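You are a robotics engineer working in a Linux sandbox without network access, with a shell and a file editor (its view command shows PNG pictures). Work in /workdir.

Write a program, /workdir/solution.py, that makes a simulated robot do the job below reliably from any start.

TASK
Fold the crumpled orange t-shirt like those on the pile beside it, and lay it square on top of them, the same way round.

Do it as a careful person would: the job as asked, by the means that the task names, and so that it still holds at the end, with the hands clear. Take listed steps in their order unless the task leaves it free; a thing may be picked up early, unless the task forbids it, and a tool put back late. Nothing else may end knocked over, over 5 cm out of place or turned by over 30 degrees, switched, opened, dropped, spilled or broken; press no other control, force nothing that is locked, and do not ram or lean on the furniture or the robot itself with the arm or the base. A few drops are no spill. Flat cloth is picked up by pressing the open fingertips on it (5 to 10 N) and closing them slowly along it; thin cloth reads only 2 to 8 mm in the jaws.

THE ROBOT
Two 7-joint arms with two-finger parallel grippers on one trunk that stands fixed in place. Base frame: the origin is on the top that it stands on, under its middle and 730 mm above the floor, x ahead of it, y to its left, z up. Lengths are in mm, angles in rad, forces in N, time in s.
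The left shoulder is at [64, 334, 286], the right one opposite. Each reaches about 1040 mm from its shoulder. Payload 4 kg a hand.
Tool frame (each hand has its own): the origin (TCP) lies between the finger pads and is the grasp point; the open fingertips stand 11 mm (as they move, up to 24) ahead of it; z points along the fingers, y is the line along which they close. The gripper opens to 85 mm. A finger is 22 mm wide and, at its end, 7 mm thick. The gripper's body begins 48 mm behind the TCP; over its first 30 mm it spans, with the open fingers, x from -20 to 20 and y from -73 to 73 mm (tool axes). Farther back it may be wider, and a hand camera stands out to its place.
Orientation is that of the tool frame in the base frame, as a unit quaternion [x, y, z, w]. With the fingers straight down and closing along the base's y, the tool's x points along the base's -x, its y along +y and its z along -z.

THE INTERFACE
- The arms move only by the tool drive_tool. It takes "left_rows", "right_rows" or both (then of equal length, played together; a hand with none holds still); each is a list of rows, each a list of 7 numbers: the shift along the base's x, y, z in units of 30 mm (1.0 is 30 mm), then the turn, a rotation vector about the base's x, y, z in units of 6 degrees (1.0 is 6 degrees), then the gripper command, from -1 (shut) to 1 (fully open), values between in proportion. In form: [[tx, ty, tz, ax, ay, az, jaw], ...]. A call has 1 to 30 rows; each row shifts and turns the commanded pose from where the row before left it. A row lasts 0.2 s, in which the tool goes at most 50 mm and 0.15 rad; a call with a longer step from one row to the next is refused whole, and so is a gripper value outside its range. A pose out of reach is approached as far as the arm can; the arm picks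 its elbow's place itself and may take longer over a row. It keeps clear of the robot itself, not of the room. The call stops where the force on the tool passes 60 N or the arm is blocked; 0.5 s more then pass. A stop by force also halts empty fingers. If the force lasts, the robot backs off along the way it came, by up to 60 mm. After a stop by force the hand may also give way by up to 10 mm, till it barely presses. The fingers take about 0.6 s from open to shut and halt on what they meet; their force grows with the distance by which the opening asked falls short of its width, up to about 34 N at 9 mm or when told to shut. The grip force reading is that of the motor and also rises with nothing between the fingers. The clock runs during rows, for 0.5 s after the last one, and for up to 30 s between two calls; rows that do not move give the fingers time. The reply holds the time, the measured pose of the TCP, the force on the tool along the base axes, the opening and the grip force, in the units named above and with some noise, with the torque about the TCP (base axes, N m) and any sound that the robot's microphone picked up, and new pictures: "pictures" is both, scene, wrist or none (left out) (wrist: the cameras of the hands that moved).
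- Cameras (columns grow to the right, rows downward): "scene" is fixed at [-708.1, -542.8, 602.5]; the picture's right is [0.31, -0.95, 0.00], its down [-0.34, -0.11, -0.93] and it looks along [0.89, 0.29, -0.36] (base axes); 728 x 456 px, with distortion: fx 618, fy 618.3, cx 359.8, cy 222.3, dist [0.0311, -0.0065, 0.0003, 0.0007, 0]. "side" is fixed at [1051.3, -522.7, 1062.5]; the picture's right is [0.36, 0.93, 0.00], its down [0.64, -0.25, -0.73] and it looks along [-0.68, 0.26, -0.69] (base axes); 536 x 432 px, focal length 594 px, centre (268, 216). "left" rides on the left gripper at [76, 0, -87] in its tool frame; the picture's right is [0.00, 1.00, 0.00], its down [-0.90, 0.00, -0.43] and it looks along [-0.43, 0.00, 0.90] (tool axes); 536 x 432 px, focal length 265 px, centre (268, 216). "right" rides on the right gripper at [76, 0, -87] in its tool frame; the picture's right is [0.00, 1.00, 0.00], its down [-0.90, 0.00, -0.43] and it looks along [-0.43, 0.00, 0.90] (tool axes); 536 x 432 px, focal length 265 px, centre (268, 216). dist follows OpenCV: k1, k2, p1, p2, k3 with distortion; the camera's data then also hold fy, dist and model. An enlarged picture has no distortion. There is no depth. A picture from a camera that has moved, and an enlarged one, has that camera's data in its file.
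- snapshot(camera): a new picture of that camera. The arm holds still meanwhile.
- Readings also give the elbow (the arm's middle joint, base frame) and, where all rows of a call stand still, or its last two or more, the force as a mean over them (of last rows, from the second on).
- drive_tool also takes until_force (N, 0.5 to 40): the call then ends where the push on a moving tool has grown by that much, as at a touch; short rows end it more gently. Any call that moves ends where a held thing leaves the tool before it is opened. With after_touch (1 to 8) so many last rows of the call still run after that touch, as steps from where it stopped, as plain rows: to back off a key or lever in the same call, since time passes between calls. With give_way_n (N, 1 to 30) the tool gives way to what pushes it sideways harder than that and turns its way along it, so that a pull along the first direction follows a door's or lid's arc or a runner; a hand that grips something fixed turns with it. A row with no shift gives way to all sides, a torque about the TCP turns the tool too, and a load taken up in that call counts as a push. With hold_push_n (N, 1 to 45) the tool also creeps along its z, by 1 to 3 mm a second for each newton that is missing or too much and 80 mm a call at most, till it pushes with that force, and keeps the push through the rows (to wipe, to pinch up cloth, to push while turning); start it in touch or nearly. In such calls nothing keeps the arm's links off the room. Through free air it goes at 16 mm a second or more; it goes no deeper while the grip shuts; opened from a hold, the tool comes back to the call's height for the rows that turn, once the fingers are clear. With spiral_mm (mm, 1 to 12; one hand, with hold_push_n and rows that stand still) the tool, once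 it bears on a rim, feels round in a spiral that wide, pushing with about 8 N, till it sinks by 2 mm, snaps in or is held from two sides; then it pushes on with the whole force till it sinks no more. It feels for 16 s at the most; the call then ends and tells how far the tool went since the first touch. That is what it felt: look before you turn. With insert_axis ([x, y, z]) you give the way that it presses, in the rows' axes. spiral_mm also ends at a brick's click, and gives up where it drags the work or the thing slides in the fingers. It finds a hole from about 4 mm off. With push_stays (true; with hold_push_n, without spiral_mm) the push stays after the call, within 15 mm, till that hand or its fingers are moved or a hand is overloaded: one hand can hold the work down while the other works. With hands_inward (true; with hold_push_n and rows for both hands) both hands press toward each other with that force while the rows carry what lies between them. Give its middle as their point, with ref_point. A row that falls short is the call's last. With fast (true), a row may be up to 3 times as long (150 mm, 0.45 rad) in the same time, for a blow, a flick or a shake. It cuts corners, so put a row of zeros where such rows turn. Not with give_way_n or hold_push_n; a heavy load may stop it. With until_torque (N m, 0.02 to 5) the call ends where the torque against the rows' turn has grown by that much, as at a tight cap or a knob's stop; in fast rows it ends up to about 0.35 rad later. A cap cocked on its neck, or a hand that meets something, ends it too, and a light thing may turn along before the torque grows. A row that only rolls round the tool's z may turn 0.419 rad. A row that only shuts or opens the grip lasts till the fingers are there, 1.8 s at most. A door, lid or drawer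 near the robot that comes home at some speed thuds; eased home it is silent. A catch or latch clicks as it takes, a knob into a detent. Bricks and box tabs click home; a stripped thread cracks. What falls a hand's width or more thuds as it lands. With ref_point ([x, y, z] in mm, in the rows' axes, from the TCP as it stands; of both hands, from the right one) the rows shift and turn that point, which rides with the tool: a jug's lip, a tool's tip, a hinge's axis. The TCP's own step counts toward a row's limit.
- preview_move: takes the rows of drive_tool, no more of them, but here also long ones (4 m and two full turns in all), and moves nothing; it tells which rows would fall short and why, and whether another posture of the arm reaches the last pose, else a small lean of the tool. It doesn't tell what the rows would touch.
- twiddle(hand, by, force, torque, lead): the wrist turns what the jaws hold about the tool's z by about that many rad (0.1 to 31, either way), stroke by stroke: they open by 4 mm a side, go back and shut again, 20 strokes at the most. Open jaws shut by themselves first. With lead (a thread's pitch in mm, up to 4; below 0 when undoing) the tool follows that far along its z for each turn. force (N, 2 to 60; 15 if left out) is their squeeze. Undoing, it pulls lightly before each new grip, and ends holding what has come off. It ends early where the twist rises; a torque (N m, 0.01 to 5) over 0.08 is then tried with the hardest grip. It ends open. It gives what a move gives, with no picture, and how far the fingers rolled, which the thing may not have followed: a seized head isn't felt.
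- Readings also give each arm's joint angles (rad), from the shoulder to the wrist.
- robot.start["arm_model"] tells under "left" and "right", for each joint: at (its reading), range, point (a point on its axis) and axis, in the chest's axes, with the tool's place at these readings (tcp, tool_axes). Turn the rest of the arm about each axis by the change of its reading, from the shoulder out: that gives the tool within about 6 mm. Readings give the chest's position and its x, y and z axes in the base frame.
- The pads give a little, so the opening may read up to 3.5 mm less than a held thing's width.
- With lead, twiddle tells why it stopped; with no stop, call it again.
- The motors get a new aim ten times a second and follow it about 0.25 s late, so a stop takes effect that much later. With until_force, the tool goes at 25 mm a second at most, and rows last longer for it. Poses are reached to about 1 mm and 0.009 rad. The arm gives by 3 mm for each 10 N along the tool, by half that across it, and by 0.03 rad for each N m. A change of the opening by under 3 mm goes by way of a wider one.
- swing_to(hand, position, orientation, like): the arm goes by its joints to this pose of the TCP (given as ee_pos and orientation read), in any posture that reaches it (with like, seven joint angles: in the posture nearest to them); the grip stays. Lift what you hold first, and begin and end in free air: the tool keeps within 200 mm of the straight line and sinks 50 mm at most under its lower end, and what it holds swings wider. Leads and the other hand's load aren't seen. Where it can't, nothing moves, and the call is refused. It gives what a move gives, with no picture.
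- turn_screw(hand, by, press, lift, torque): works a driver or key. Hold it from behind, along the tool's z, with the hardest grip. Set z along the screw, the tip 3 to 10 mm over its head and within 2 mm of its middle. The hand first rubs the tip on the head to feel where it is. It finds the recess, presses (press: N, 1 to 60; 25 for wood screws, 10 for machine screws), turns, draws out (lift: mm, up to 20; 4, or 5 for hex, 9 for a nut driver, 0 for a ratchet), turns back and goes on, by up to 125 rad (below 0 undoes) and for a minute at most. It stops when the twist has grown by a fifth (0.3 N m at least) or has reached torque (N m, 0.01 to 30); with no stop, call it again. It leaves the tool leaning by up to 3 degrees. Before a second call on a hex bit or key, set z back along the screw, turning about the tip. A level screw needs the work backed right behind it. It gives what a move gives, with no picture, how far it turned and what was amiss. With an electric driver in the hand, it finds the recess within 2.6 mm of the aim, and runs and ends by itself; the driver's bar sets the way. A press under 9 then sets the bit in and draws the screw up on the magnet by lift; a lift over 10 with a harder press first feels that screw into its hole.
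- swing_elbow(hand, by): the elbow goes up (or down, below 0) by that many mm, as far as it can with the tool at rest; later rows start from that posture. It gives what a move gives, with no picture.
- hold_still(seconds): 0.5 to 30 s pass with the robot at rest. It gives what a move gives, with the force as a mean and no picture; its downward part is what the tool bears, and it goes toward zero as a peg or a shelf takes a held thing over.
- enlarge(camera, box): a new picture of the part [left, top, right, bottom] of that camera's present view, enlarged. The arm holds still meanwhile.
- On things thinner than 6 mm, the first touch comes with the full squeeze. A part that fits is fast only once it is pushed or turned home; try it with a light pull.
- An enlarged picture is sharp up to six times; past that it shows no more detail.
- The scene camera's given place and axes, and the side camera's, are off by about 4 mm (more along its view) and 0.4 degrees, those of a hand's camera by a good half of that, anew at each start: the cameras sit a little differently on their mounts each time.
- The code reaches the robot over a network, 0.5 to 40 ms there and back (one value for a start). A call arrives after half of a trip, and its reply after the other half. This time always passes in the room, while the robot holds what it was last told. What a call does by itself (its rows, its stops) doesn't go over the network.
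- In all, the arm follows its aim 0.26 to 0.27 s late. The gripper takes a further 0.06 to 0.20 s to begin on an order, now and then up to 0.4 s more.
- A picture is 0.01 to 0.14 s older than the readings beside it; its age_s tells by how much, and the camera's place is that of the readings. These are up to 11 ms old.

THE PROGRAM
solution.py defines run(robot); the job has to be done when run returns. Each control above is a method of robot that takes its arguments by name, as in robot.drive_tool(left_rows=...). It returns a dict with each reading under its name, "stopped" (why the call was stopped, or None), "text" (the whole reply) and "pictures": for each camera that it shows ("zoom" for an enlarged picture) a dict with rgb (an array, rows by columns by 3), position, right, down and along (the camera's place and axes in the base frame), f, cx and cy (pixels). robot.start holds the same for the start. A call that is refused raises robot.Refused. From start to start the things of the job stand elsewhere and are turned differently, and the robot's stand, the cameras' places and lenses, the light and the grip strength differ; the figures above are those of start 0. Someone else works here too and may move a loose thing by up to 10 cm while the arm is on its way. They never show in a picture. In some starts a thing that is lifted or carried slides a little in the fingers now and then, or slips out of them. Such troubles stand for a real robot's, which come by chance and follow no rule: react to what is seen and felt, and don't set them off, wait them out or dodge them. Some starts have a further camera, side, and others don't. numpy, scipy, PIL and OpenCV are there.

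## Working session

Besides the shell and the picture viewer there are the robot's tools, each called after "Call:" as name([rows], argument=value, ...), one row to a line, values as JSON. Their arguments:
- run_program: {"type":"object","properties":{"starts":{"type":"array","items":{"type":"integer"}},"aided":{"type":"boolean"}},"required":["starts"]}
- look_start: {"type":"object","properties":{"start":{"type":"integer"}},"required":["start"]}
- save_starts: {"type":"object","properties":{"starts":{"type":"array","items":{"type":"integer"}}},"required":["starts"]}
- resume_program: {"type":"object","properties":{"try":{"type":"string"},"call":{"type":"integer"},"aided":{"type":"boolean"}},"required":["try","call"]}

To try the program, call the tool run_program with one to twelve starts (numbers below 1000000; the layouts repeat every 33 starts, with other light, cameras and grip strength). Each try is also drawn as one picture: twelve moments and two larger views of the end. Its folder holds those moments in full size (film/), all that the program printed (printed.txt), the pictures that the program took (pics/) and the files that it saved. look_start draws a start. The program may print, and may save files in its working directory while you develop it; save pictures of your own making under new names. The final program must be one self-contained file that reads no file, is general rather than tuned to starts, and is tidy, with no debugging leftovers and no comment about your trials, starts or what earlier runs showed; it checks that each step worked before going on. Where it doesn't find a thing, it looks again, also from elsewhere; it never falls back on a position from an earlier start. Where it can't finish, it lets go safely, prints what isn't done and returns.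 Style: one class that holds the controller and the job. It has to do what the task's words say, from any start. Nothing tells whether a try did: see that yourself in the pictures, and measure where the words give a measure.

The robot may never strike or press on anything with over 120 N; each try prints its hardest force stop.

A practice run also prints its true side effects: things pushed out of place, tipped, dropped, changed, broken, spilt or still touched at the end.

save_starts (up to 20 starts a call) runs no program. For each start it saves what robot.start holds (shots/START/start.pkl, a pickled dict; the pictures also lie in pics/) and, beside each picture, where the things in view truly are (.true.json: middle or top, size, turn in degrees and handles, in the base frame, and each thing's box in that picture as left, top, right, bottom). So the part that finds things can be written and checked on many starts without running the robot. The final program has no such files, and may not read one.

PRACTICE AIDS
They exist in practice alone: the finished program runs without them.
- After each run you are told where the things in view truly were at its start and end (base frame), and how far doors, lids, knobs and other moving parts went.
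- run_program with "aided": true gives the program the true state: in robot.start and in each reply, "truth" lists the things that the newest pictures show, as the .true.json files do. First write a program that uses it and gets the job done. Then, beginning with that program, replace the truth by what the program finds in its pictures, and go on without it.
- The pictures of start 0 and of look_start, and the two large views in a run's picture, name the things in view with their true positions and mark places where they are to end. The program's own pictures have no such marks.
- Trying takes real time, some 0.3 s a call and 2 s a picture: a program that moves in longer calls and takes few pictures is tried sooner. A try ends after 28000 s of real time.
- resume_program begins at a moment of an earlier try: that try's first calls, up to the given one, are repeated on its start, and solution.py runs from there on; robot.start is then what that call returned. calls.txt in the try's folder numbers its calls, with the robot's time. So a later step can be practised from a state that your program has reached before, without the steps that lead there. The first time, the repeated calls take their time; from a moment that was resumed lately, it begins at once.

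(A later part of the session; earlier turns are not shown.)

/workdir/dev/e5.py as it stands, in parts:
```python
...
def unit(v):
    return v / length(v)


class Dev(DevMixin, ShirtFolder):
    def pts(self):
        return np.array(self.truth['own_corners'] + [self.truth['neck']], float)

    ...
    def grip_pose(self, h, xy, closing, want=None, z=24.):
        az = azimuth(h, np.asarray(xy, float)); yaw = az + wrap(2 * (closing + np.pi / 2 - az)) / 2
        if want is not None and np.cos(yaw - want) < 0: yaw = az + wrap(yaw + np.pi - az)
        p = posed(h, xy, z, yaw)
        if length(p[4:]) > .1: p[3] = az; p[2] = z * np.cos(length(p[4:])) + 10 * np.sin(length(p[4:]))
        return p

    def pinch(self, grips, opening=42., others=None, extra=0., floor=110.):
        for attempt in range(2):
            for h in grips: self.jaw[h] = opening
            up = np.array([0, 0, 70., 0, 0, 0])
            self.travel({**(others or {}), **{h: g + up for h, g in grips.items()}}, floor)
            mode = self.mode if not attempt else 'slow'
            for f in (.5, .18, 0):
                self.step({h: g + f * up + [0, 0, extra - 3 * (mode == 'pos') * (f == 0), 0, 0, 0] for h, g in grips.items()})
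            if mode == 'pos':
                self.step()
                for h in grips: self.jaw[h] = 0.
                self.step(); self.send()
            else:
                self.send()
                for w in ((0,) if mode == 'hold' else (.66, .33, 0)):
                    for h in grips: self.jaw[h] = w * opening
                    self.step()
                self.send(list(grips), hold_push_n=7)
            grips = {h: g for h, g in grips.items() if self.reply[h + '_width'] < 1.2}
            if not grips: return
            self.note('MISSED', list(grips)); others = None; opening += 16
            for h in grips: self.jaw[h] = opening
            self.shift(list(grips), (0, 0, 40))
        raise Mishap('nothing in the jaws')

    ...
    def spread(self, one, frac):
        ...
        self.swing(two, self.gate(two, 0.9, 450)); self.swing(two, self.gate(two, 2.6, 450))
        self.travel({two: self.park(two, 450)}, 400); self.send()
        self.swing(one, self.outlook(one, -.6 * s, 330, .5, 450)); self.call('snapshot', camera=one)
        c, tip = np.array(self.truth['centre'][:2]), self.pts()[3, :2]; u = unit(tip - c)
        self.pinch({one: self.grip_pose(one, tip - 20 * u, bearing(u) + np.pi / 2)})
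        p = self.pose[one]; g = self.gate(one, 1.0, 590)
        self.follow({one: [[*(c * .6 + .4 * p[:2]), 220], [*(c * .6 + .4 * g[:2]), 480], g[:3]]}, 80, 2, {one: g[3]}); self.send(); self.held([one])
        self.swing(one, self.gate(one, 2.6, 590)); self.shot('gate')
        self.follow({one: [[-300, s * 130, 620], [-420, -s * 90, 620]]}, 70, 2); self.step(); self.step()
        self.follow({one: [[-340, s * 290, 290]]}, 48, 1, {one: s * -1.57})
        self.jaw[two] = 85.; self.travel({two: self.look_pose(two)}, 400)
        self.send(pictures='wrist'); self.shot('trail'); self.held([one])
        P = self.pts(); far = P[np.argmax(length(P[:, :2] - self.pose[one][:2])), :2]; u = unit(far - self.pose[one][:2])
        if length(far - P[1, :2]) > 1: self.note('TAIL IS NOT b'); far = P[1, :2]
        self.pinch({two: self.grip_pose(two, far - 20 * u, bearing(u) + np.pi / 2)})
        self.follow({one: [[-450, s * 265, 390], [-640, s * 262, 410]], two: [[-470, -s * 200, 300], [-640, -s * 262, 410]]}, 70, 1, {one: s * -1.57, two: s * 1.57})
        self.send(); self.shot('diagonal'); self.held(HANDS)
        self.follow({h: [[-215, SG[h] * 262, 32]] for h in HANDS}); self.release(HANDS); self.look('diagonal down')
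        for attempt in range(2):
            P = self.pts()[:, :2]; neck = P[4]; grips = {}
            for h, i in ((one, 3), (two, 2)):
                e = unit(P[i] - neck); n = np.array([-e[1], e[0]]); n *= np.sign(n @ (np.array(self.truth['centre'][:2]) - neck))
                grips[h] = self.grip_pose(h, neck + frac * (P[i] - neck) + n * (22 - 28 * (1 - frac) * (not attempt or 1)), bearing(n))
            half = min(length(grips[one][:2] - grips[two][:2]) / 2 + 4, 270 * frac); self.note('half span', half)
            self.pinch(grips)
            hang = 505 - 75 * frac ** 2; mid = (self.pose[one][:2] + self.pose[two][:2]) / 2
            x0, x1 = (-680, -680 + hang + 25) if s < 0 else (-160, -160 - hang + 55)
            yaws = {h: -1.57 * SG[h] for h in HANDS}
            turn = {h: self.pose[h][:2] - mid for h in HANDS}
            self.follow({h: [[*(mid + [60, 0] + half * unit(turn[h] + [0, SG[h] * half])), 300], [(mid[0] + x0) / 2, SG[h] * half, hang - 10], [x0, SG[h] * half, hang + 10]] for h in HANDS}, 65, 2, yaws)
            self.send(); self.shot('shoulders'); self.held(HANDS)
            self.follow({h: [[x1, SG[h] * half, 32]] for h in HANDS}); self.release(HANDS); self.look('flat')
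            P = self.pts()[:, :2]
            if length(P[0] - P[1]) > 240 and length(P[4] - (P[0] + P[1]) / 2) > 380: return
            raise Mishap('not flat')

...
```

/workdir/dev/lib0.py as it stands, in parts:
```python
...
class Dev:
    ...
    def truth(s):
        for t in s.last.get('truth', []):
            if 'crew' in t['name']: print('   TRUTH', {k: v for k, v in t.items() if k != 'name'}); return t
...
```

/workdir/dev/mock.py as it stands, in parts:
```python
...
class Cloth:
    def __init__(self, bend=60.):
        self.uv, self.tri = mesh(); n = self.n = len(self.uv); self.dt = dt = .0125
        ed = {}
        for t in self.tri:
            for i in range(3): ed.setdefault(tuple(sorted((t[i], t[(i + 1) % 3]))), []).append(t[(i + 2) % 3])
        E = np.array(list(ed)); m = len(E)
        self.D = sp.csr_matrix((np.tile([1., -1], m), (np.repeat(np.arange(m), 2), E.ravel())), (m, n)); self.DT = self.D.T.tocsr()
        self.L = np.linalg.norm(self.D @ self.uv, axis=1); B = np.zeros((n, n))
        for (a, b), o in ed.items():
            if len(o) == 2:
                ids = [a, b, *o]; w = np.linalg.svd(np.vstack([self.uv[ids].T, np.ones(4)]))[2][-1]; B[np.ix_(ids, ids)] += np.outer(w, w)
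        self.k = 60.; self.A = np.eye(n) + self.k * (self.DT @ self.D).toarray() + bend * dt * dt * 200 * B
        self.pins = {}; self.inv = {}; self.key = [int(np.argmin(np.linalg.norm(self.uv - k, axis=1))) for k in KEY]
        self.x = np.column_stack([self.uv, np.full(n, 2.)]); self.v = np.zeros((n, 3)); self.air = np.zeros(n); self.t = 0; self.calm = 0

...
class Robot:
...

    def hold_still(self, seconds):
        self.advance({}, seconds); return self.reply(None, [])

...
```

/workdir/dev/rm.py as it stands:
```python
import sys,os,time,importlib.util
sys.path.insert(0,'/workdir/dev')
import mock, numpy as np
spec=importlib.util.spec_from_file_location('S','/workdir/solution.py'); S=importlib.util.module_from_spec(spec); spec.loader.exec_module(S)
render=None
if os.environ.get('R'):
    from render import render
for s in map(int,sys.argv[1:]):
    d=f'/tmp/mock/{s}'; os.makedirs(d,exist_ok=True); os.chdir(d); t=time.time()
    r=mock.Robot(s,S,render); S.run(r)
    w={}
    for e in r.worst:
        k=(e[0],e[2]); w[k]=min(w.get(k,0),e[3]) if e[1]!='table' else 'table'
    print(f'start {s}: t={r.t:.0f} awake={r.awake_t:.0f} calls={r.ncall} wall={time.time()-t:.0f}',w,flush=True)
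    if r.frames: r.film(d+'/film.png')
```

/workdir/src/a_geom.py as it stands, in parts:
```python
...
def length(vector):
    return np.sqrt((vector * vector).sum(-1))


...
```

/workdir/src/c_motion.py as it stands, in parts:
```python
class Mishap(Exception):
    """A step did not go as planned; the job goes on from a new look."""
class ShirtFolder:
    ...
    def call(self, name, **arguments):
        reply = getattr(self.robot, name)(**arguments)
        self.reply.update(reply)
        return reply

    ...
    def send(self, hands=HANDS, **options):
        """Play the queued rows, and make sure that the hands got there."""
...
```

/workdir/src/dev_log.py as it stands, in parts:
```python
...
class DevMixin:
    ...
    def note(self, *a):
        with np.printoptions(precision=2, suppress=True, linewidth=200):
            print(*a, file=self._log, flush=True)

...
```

View /tmp/mock/4/film.png

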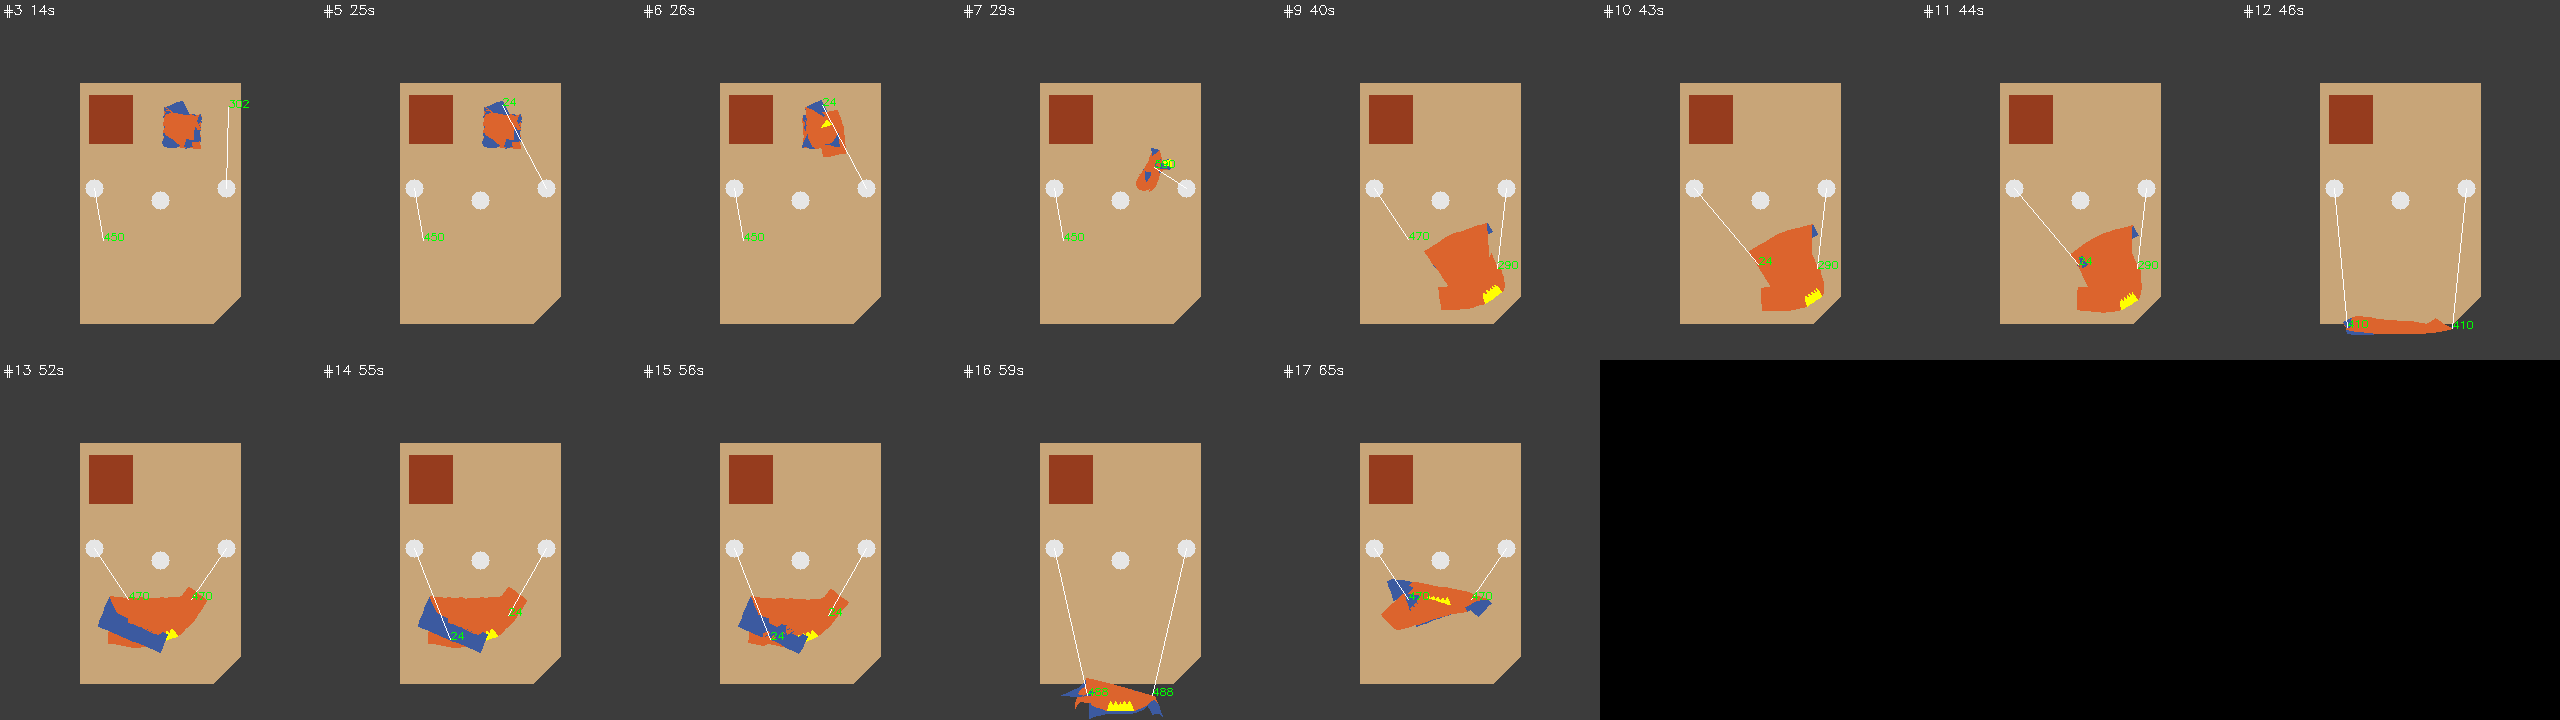

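```bash
cd /workdir; python3 - <<'EOF'
s=open('dev/e5.py').read()
s=s.replace("[[-300, s * 130, 620], [-420, -s * 90, 620]]","[[-340, s * 200, 615], [-480, -s * 50, 615]]")
s=s.replace("[[-340, s * 290, 290]]","[[-380, s * 300, 300]]")
s=s.replace("            P = self.pts()[:, :2]\n            if length(P[0]","            if hasattr(self.robot, 'flatten'): self.robot.flatten(s); self.call('snapshot', camera='scene')\n            P = self.pts()[:, :2]\n            if length(P[0]")
open('dev/e5.py','w').write(s)
s=open('dev/mock.py').read()
s=s.replace("    def hold_still","""    def flatten(self, s):
        c = self.c; c.v[:] = 0; c.air[:] = 0
        c.x = np.column_stack([-135 + c.uv[:, 1], c.uv[:, 0], 2 + 0 * c.air] if s < 0 else [-620 - c.uv[:, 1], -c.uv[:, 0], 2 + 0 * c.air])

    def hold_still""").replace("bend=60.","bend=12.")
open('dev/mock.py','w').write(s)
EOF
cat src/a_geom.py src/c_motion.py src/dev_log.py dev/e5.py > solution.py; python3 dev/rm.py 4 5 8 9 10 12 & python3 dev/rm.py 14 16 20 28 31 32 > /tmp/o2; wait; cat /tmp/o2
```

```text
variant 0 ('right', 0.6, 'A', 'H1', 'K1', 'hold')
start 4: t=121 awake=96 calls=34 wall=5 {(1, 23): -24, (2, 23): -24, (3, 23): -24, (4, 23): -23}
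variant 1 ('right', 0.6, 'B', 'H1', 'K1', 'pos')
start 5: t=120 awake=96 calls=29 wall=5 {(1, 23): -10, (2, 23): -10, (3, 23): -10, (4, 23): -10}
variant 2 ('right', 0.6, 'C', 'H2', 'K1', 'hold')
start 8: t=121 awake=96 calls=37 wall=5 {(1, 23): -15, (2, 23): -15, (3, 23): -15, (4, 23): -14, (29, 9): -7, (29, 15): -24, (30, 15): -25, (31, 15): -4}
variant 3 ('right', 0.6, 'D', 'H3', 'K1', 'pos')
start 9: t=119 awake=94 calls=29 wall=5 {(1, 23): -7, (2, 23): -7, (3, 23): -7, (4, 23): -6}
variant 4 ('right', 0.75, 'A', 'H3', 'K1', 'pos')
start 10: t=117 awake=93 calls=27 wall=5 {(1, 23): -6, (2, 23): -6, (3, 23): -6, (4, 23): -5}
variant 5 ('right', 0.75, 'B', 'H2', 'K2', 'hold')
start 12: t=122 awake=97 calls=37 wall=5 {(1, 23): -22, (2, 23): -22, (3, 23): -22, (4, 23): -21, (29, 9): -7, (29, 15): -24, (30, 15): -25, (31, 15): -4}
variant 6 ('right', 0.75, 'C', 'H1', 'K2', 'pos')
start 14: t=120 awake=95 calls=29 wall=5 {(1, 23): -16, (2, 23): -16, (3, 23): -16, (4, 23): -15}
variant 7 ('right', 0.75, 'E', 'H1', 'K1', 'hold')
start 16: t=121 awake=97 calls=37 wall=5 {}
variant 8 ('right', 0.9, 'A', 'H2', 'K1', 'hold')
start 20: t=120 awake=95 calls=34 wall=5 {(1, 23): -16, (2, 23): -16, (3, 23): -16, (4, 23): -15, (26, 9): -7, (26, 15): -24, (27, 15): -25, (28, 15): -4}
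variant 9 ('right', 0.9, 'B', 'H3', 'K2', 'pos')
start 28: t=119 awake=94 calls=29 wall=5 {(1, 23): -13, (2, 23): -13, (3, 23): -13, (4, 23): -13, (25, 9): -6, (25, 15): -24, (26, 15): -7}
variant 10 ('right', 0.48, 'A', 'F4', '', 'hold')
start 31: t=111 awake=87 calls=31 wall=5 {(26, 9): -7, (26, 15): -25, (27, 15): -25, (28, 15): -9, (28, 10): -34, (28, 11): -12}
variant 11 ('left', 0.6, 'B', 'H1', 'K1', 'hold')
start 32: t=124 awake=96 calls=38 wall=5 {(17, 10): -13}
```

View /tmp/mock/4/film.png

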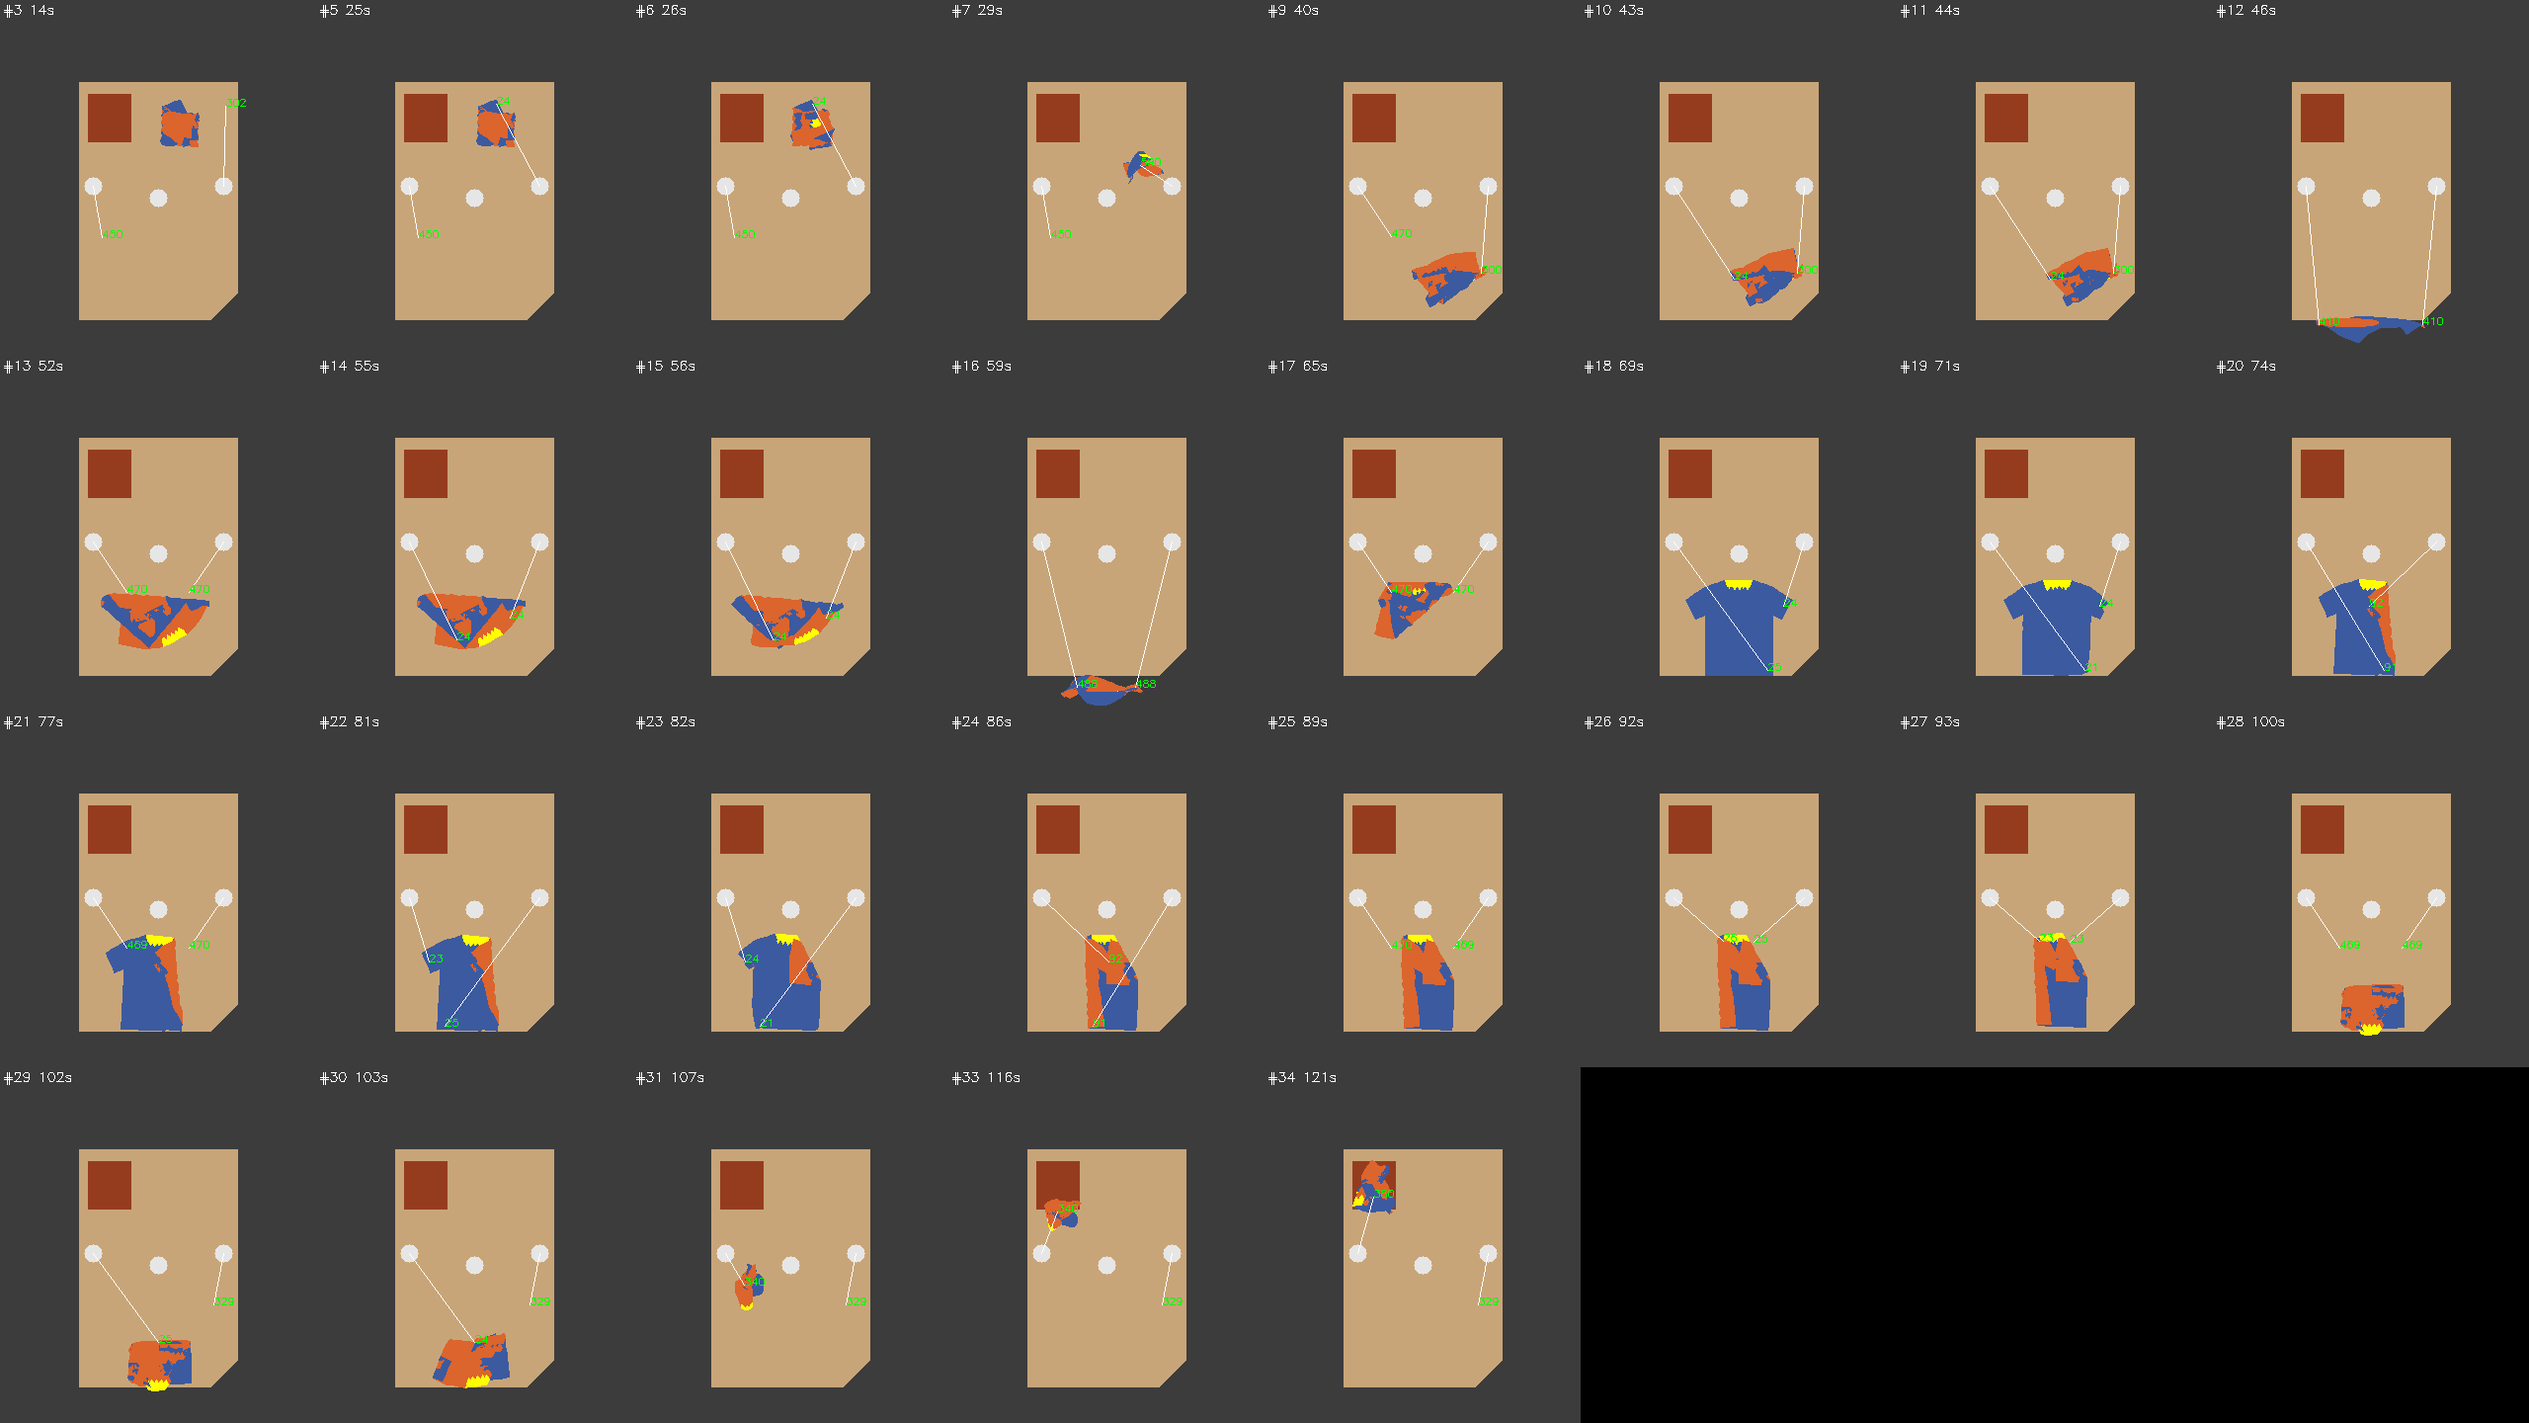

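```bash
cd /workdir; python3 - <<'EOF'
s=open('dev/e5.py').read()
s=s.replace("        if length(p[4:]) > .1: p[3] = az;","""        if length(np.asarray(xy) - (-100, 0)) < 105 and abs(xy[1]) < 45:
            p[3] = np.pi * np.sign(az); p[4:] = (.25, 0); p[2] = z + 2
        elif length(p[4:]) > .1: p[3] = az;""")
s=s.replace("(-160, -160 - hang + 55)","(-178, -178 - hang + 62)")
s=s.replace("mid + [60, 0] + half","mid + 60 * unit(np.array(self.truth['centre'][:2]) - mid) + half")
s=s.replace("""> 380: return
            raise Mishap('not flat')""","""> 380: return
        raise Mishap('not flat')""")
s=s.replace("""                self.send(list(grips), hold_push_n=7)""","""                keep = {h: list(r) for h, r in self.rows.items()}
                try: self.send(list(grips), hold_push_n=7)
                except self.robot.Refused as e:
                    self.note('REFUSED', e)
                    for h in grips: self.rows = {k: list(r) for k, r in keep.items()}; self.send([h], hold_push_n=7)""")
s=s.replace("            if not grips: return","            if not grips: return")
open('dev/e5.py','w').write(s)
EOF
cat src/a_geom.py src/c_motion.py src/dev_log.py dev/e5.py > solution.py; python3 dev/rm.py 4 5 8 9 10 12 & python3 dev/rm.py 14 16 20 28 31 32 > /tmp/o2; wait; cat /tmp/o2
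```

```text
variant 0 ('right', 0.6, 'A', 'H1', 'K1', 'hold')
start 4: t=121 awake=96 calls=34 wall=5 {(1, 23): -24, (2, 23): -24, (3, 23): -24, (4, 23): -23}
variant 1 ('right', 0.6, 'B', 'H1', 'K1', 'pos')
start 5: t=120 awake=95 calls=29 wall=5 {(1, 23): -10, (2, 23): -10, (3, 23): -10, (4, 23): -10}
variant 2 ('right', 0.6, 'C', 'H2', 'K1', 'hold')
start 8: t=121 awake=96 calls=37 wall=5 {(1, 23): -15, (2, 23): -15, (3, 23): -15, (4, 23): -14}
variant 3 ('right', 0.6, 'D', 'H3', 'K1', 'pos')
start 9: t=119 awake=94 calls=29 wall=5 {(1, 23): -7, (2, 23): -7, (3, 23): -7, (4, 23): -6}
variant 4 ('right', 0.75, 'A', 'H3', 'K1', 'pos')
start 10: t=117 awake=93 calls=27 wall=5 {(1, 23): -6, (2, 23): -6, (3, 23): -6, (4, 23): -5}
variant 5 ('right', 0.75, 'B', 'H2', 'K2', 'hold')
start 12: t=122 awake=97 calls=37 wall=5 {(1, 23): -22, (2, 23): -22, (3, 23): -22, (4, 23): -21}
variant 6 ('right', 0.75, 'C', 'H1', 'K2', 'pos')
start 14: t=120 awake=95 calls=29 wall=5 {(1, 23): -16, (2, 23): -16, (3, 23): -16, (4, 23): -15}
variant 7 ('right', 0.75, 'E', 'H1', 'K1', 'hold')
start 16: t=121 awake=97 calls=37 wall=5 {}
variant 8 ('right', 0.9, 'A', 'H2', 'K1', 'hold')
start 20: t=120 awake=95 calls=34 wall=5 {(1, 23): -16, (2, 23): -16, (3, 23): -16, (4, 23): -15}
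variant 9 ('right', 0.9, 'B', 'H3', 'K2', 'pos')
start 28: t=119 awake=95 calls=29 wall=5 {(1, 23): -13, (2, 23): -13, (3, 23): -13, (4, 23): -13}
variant 10 ('right', 0.48, 'A', 'F4', '', 'hold')
start 31: t=111 awake=87 calls=32 wall=4 {(28, 10): -8, (31, 5): -9}
variant 11 ('left', 0.6, 'B', 'H1', 'K1', 'hold')
start 32: t=124 awake=95 calls=38 wall=5 {(17, 10): -7}
```

Call:
run_program(starts=[4,5,8,9,10,12,14,16,20,28,31,32], aided=true)

```text
start 4: the program ran to its end; ended at 52 s after 19 calls; force stops 0; side effects: crew tee is still touched; picture: runs/007_start4/film.png
truly, at the start (base frame, mm): orange junior crew t-shirt middle [345.0, -110.0, 26.0], its own corners (two of the hem, then the upper outer ends) [[324.0, -54.0, 6.0], [370.0, -82.0, 2.0], [311.0, -118.0, 1.0], [491.0, -114.0, 7.0]], the middle of its top edge [382.0, -151.0, 2.0], 20% lying open; folded orange t-shirt middle [403.0, 247.0, 52.0], turned 90.0 degrees; folded orange t-shirt middle [403.0, 246.0, 31.0], turned 91.0 degrees; folded orange t-shirt middle [400.0, 254.0, 10.0], turned 89.0 degrees
truly, at the end (base frame, mm): orange junior crew t-shirt middle [-628.0, -395.0, 132.0], its own corners (two of the hem, then the upper outer ends) [[-614.0, -392.0, 29.0], [-723.0, -469.0, -128.0], [-557.0, -522.0, -31.0], [-645.0, -245.0, 401.0]], the middle of its top edge [-627.0, -313.0, 147.0], 20% lying open
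variant 0 ('right', 0.6, 'A', 'H1', 'K1', 'hold')
ENDED Mishap('stopped in row 10 (left hand): the held thing left the tool; the commanded pose is now the measured one')

start 5: the program ran to its end; ended at 80 s after 29 calls; force stops 0; side effects: none; picture: runs/007_start5/film.png
truly, at the start (base frame, mm): orange junior crew t-shirt middle [359.0, -127.0, 26.0], its own corners (two of the hem, then the upper outer ends) [[360.0, -68.0, 6.0], [392.0, -110.0, 2.0], [324.0, -123.0, 1.0], [493.0, -184.0, 7.0]], the middle of its top edge [378.0, -179.0, 2.0], 20% lying open; folded orange t-shirt middle [403.0, 247.0, 52.0], turned 90.0 degrees; folded orange t-shirt middle [403.0, 246.0, 31.0], turned 91.0 degrees; folded orange t-shirt middle [400.0, 254.0, 10.0], turned 89.0 degrees
truly, at the end (base frame, mm): orange junior crew t-shirt middle [-308.0, 1.0, 6.0], its own corners (two of the hem, then the upper outer ends) [[-541.0, -135.0, 3.0], [-542.0, 163.0, 2.0], [-223.0, 245.0, 21.0], [-238.0, -215.0, 1.0]], the middle of its top edge [-228.0, -5.0, 6.0], 75% lying open
variant 1 ('right', 0.6, 'B', 'H1', 'K1', 'pos')
ENDED TypeError('Robot.__getattr__.<locals>.call() takes 0 positional arguments but 1 was given')

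start 8: the program ran to its end; ended at 77 s after 32 calls; force stops 0; side effects: none; picture: runs/007_start8/film.png
truly, at the start (base frame, mm): orange junior crew t-shirt middle [365.0, -78.0, 26.0], its own corners (two of the hem, then the upper outer ends) [[367.0, -19.0, 6.0], [398.0, -62.0, 2.0], [330.0, -73.0, 1.0], [498.0, -137.0, 7.0]], the middle of its top edge [383.0, -130.0, 2.0], 20% lying open; folded orange t-shirt middle [403.0, 247.0, 52.0], turned 90.0 degrees; folded orange t-shirt middle [403.0, 246.0, 31.0], turned 91.0 degrees; folded orange t-shirt middle [400.0, 254.0, 10.0], turned 89.0 degrees
truly, at the end (base frame, mm): orange junior crew t-shirt middle [-301.0, -11.0, 6.0], its own corners (two of the hem, then the upper outer ends) [[-510.0, -148.0, 2.0], [-544.0, 154.0, 8.0], [-244.0, 202.0, 13.0], [-240.0, -252.0, 15.0]], the middle of its top edge [-249.0, -2.0, 6.0], 68% lying open
variant 2 ('right', 0.6, 'C', 'H2', 'K1', 'hold')
ENDED TypeError('Robot.__getattr__.<locals>.call() takes 0 positional arguments but 1 was given')

start 9: the program ran to its end; ended at 74 s after 29 calls; force stops 0; side effects: none; picture: runs/007_start9/film.png
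truly, at the start (base frame, mm): orange junior crew t-shirt middle [369.0, -88.0, 26.0], its own corners (two of the hem, then the upper outer ends) [[328.0, -45.0, 6.0], [381.0, -53.0, 2.0], [341.0, -109.0, 1.0], [505.0, -36.0, 7.0]], the middle of its top edge [419.0, -112.0, 2.0], 20% lying open; folded orange t-shirt middle [403.0, 247.0, 52.0], turned 90.0 degrees; folded orange t-shirt middle [403.0, 246.0, 31.0], turned 91.0 degrees; folded orange t-shirt middle [400.0, 254.0, 10.0], turned 89.0 degrees
truly, at the end (base frame, mm): orange junior crew t-shirt middle [-309.0, 4.0, 7.0], its own corners (two of the hem, then the upper outer ends) [[-513.0, -126.0, 2.0], [-512.0, 146.0, 2.0], [-242.0, 224.0, 9.0], [-246.0, -214.0, 6.0]], the middle of its top edge [-249.0, 5.0, 6.0], 71% lying open
variant 3 ('right', 0.6, 'D', 'H3', 'K1', 'pos')
ENDED TypeError('Robot.__getattr__.<locals>.call() takes 0 positional arguments but 1 was given')

start 10: the program ran to its end; ended at 74 s after 29 calls; force stops 0; side effects: none; picture: runs/007_start10/film.png
truly, at the start (base frame, mm): orange junior crew t-shirt middle [412.0, -115.0, 26.0], its own corners (two of the hem, then the upper outer ends) [[396.0, -58.0, 6.0], [439.0, -89.0, 2.0], [378.0, -121.0, 1.0], [558.0, -131.0, 7.0]], the middle of its top edge [446.0, -159.0, 2.0], 20% lying open; folded orange t-shirt middle [403.0, 247.0, 52.0], turned 90.0 degrees; folded orange t-shirt middle [403.0, 246.0, 31.0], turned 91.0 degrees; folded orange t-shirt middle [400.0, 254.0, 10.0], turned 89.0 degrees
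truly, at the end (base frame, mm): orange junior crew t-shirt middle [-314.0, 12.0, 6.0], its own corners (two of the hem, then the upper outer ends) [[-530.0, -135.0, 2.0], [-563.0, 157.0, 4.0], [-181.0, 120.0, 32.0], [-198.0, -245.0, 20.0]], the middle of its top edge [-258.0, 32.0, 6.0], 73% lying open
variant 4 ('right', 0.75, 'A', 'H3', 'K1', 'pos')
ENDED TypeError('Robot.__getattr__.<locals>.call() takes 0 positional arguments but 1 was given')

start 12: the program ran to its end; ended at 76 s after 32 calls; force stops 0; side effects: none; picture: runs/007_start12/film.png
truly, at the start (base frame, mm): orange junior crew t-shirt middle [330.0, -20.0, 26.0], its own corners (two of the hem, then the upper outer ends) [[305.0, 34.0, 6.0], [353.0, 10.0, 2.0], [297.0, -31.0, 1.0], [476.0, -14.0, 7.0]], the middle of its top edge [370.0, -59.0, 2.0], 20% lying open; folded orange t-shirt middle [403.0, 247.0, 52.0], turned 90.0 degrees; folded orange t-shirt middle [403.0, 246.0, 31.0], turned 91.0 degrees; folded orange t-shirt middle [400.0, 254.0, 10.0], turned 89.0 degrees
truly, at the end (base frame, mm): orange junior crew t-shirt middle [-297.0, -20.0, 7.0], its own corners (two of the hem, then the upper outer ends) [[-478.0, -205.0, 11.0], [-539.0, 105.0, 9.0], [-211.0, 242.0, 22.0], [-225.0, -245.0, 17.0]], the middle of its top edge [-286.0, -9.0, 6.0], 66% lying open
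variant 5 ('right', 0.75, 'B', 'H2', 'K2', 'hold')
ENDED TypeError('Robot.__getattr__.<locals>.call() takes 0 positional arguments but 1 was given')

start 14: the program ran to its end; ended at 75 s after 29 calls; force stops 0; side effects: none; picture: runs/007_start14/film.png
truly, at the start (base frame, mm): orange junior crew t-shirt middle [377.0, -93.0, 26.0], its own corners (two of the hem, then the upper outer ends) [[365.0, -35.0, 6.0], [406.0, -69.0, 2.0], [343.0, -97.0, 1.0], [521.0, -119.0, 7.0]], the middle of its top edge [407.0, -140.0, 2.0], 21% lying open; folded orange t-shirt middle [403.0, 247.0, 52.0], turned 90.0 degrees; folded orange t-shirt middle [403.0, 246.0, 31.0], turned 91.0 degrees; folded orange t-shirt middle [400.0, 254.0, 10.0], turned 89.0 degrees
truly, at the end (base frame, mm): orange junior crew t-shirt middle [-297.0, -19.0, 7.0], its own corners (two of the hem, then the upper outer ends) [[-471.0, -207.0, 2.0], [-540.0, 100.0, 11.0], [-221.0, 233.0, 16.0], [-242.0, -245.0, 15.0]], the middle of its top edge [-293.0, -3.0, 7.0], 66% lying open
variant 6 ('right', 0.75, 'C', 'H1', 'K2', 'pos')
ENDED TypeError('Robot.__getattr__.<locals>.call() takes 0 positional arguments but 1 was given')

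start 16: the program ran to its end; ended at 77 s after 32 calls; force stops 0; side effects: none; picture: runs/007_start16/film.png
truly, at the start (base frame, mm): orange junior crew t-shirt middle [392.0, -112.0, 26.0], its own corners (two of the hem, then the upper outer ends) [[384.0, -53.0, 6.0], [423.0, -90.0, 2.0], [357.0, -112.0, 1.0], [533.0, -149.0, 7.0]], the middle of its top edge [418.0, -160.0, 2.0], 20% lying open; folded orange t-shirt middle [403.0, 247.0, 52.0], turned 90.0 degrees; folded orange t-shirt middle [403.0, 246.0, 31.0], turned 91.0 degrees; folded orange t-shirt middle [400.0, 254.0, 10.0], turned 89.0 degrees
truly, at the end (base frame, mm): orange junior crew t-shirt middle [-300.0, 17.0, 6.0], its own corners (two of the hem, then the upper outer ends) [[-509.0, -143.0, 3.0], [-549.0, 168.0, 9.0], [-194.0, 124.0, 18.0], [-201.0, -231.0, 24.0]], the middle of its top edge [-251.0, 35.0, 6.0], 71% lying open
variant 7 ('right', 0.75, 'E', 'H1', 'K1', 'hold')
ENDED TypeError('Robot.__getattr__.<locals>.call() takes 0 positional arguments but 1 was given')

start 20: the program ran to its end; ended at 53 s after 22 calls; force stops 0; side effects: crew tee is still touched; picture: runs/007_start20/film.png
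truly, at the start (base frame, mm): orange junior crew t-shirt middle [334.0, -85.0, 26.0], its own corners (two of the hem, then the upper outer ends) [[309.0, -31.0, 6.0], [357.0, -55.0, 2.0], [301.0, -96.0, 1.0], [480.0, -77.0, 7.0]], the middle of its top edge [374.0, -123.0, 2.0], 20% lying open; folded orange t-shirt middle [403.0, 247.0, 52.0], turned 90.0 degrees; folded orange t-shirt middle [403.0, 246.0, 31.0], turned 91.0 degrees; folded orange t-shirt middle [400.0, 254.0, 10.0], turned 89.0 degrees
truly, at the end (base frame, mm): orange junior crew t-shirt middle [-598.0, -236.0, 72.0], its own corners (two of the hem, then the upper outer ends) [[-519.0, -228.0, 2.0], [-590.0, -26.0, 2.0], [-607.0, -305.0, -162.0], [-584.0, -243.0, 344.0]], the middle of its top edge [-557.0, -261.0, 88.0], 17% lying open
variant 8 ('right', 0.9, 'A', 'H2', 'K1', 'hold')
ENDED Mishap('stopped in row 4 (left hand): the held thing left the tool; the commanded pose is now the measured one')

start 28: the program ran to its end; ended at 50 s after 17 calls; force stops 0; side effects: crew tee is still touched; picture: runs/007_start28/film.png
truly, at the start (base frame, mm): orange junior crew t-shirt middle [318.0, -93.0, 26.0], its own corners (two of the hem, then the upper outer ends) [[304.0, -35.0, 6.0], [346.0, -68.0, 2.0], [284.0, -97.0, 1.0], [463.0, -113.0, 7.0]], the middle of its top edge [350.0, -138.0, 2.0], 20% lying open; folded orange t-shirt middle [403.0, 247.0, 52.0], turned 90.0 degrees; folded orange t-shirt middle [403.0, 246.0, 31.0], turned 91.0 degrees; folded orange t-shirt middle [400.0, 254.0, 10.0], turned 89.0 degrees
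truly, at the end (base frame, mm): orange junior crew t-shirt middle [-557.0, -266.0, 122.0], its own corners (two of the hem, then the upper outer ends) [[-555.0, -319.0, 17.0], [-503.0, -74.0, 12.0], [-503.0, -298.0, 1.0], [-534.0, -240.0, 394.0]], the middle of its top edge [-539.0, -342.0, 146.0], 17% lying open
variant 9 ('right', 0.9, 'B', 'H3', 'K2', 'pos')
ENDED Mishap('stopped in row 10 (left hand): the held thing left the tool; the commanded pose is now the measured one')

start 31: the program ran to its end; ended at 79 s after 32 calls; force stops 0; side effects: none; picture: runs/007_start31/film.png
truly, at the start (base frame, mm): orange junior crew t-shirt middle [399.0, -123.0, 26.0], its own corners (two of the hem, then the upper outer ends) [[366.0, -74.0, 6.0], [417.0, -90.0, 2.0], [368.0, -139.0, 1.0], [542.0, -94.0, 7.0]], the middle of its top edge [444.0, -155.0, 2.0], 20% lying open; folded orange t-shirt middle [403.0, 247.0, 52.0], turned 90.0 degrees; folded orange t-shirt middle [403.0, 246.0, 31.0], turned 91.0 degrees; folded orange t-shirt middle [400.0, 254.0, 10.0], turned 89.0 degrees
truly, at the end (base frame, mm): orange junior crew t-shirt middle [-312.0, -3.0, 6.0], its own corners (two of the hem, then the upper outer ends) [[-541.0, -153.0, 2.0], [-549.0, 88.0, 2.0], [-256.0, 214.0, 9.0], [-286.0, -174.0, 26.0]], the middle of its top edge [-209.0, 7.0, 6.0], 71% lying open
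variant 10 ('right', 0.48, 'A', 'F4', '', 'hold')
ENDED TypeError('Robot.__getattr__.<locals>.call() takes 0 positional arguments but 1 was given')

start 32: the program ran to its end; ended at 83 s after 33 calls; force stops 0; side effects: none; picture: runs/007_start32/film.png
truly, at the start (base frame, mm): orange junior crew t-shirt middle [365.0, -112.0, 26.0], its own corners (two of the hem, then the upper outer ends) [[334.0, -61.0, 6.0], [384.0, -80.0, 2.0], [333.0, -126.0, 1.0], [509.0, -90.0, 7.0]], the middle of its top edge [408.0, -146.0, 2.0], 21% lying open; folded orange t-shirt middle [403.0, 247.0, 52.0], turned 90.0 degrees; folded orange t-shirt middle [403.0, 246.0, 31.0], turned 91.0 degrees; folded orange t-shirt middle [400.0, 254.0, 10.0], turned 89.0 degrees
truly, at the end (base frame, mm): orange junior crew t-shirt middle [-445.0, -7.0, 5.0], its own corners (two of the hem, then the upper outer ends) [[-187.0, 132.0, 2.0], [-213.0, -197.0, 11.0], [-563.0, -186.0, 1.0], [-542.0, 191.0, 1.0]], the middle of its top edge [-630.0, 20.0, -15.0], 85% lying open
variant 11 ('left', 0.6, 'B', 'H1', 'K1', 'hold')
ENDED TypeError('Robot.__getattr__.<locals>.call() takes 0 positional arguments but 1 was given')
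```

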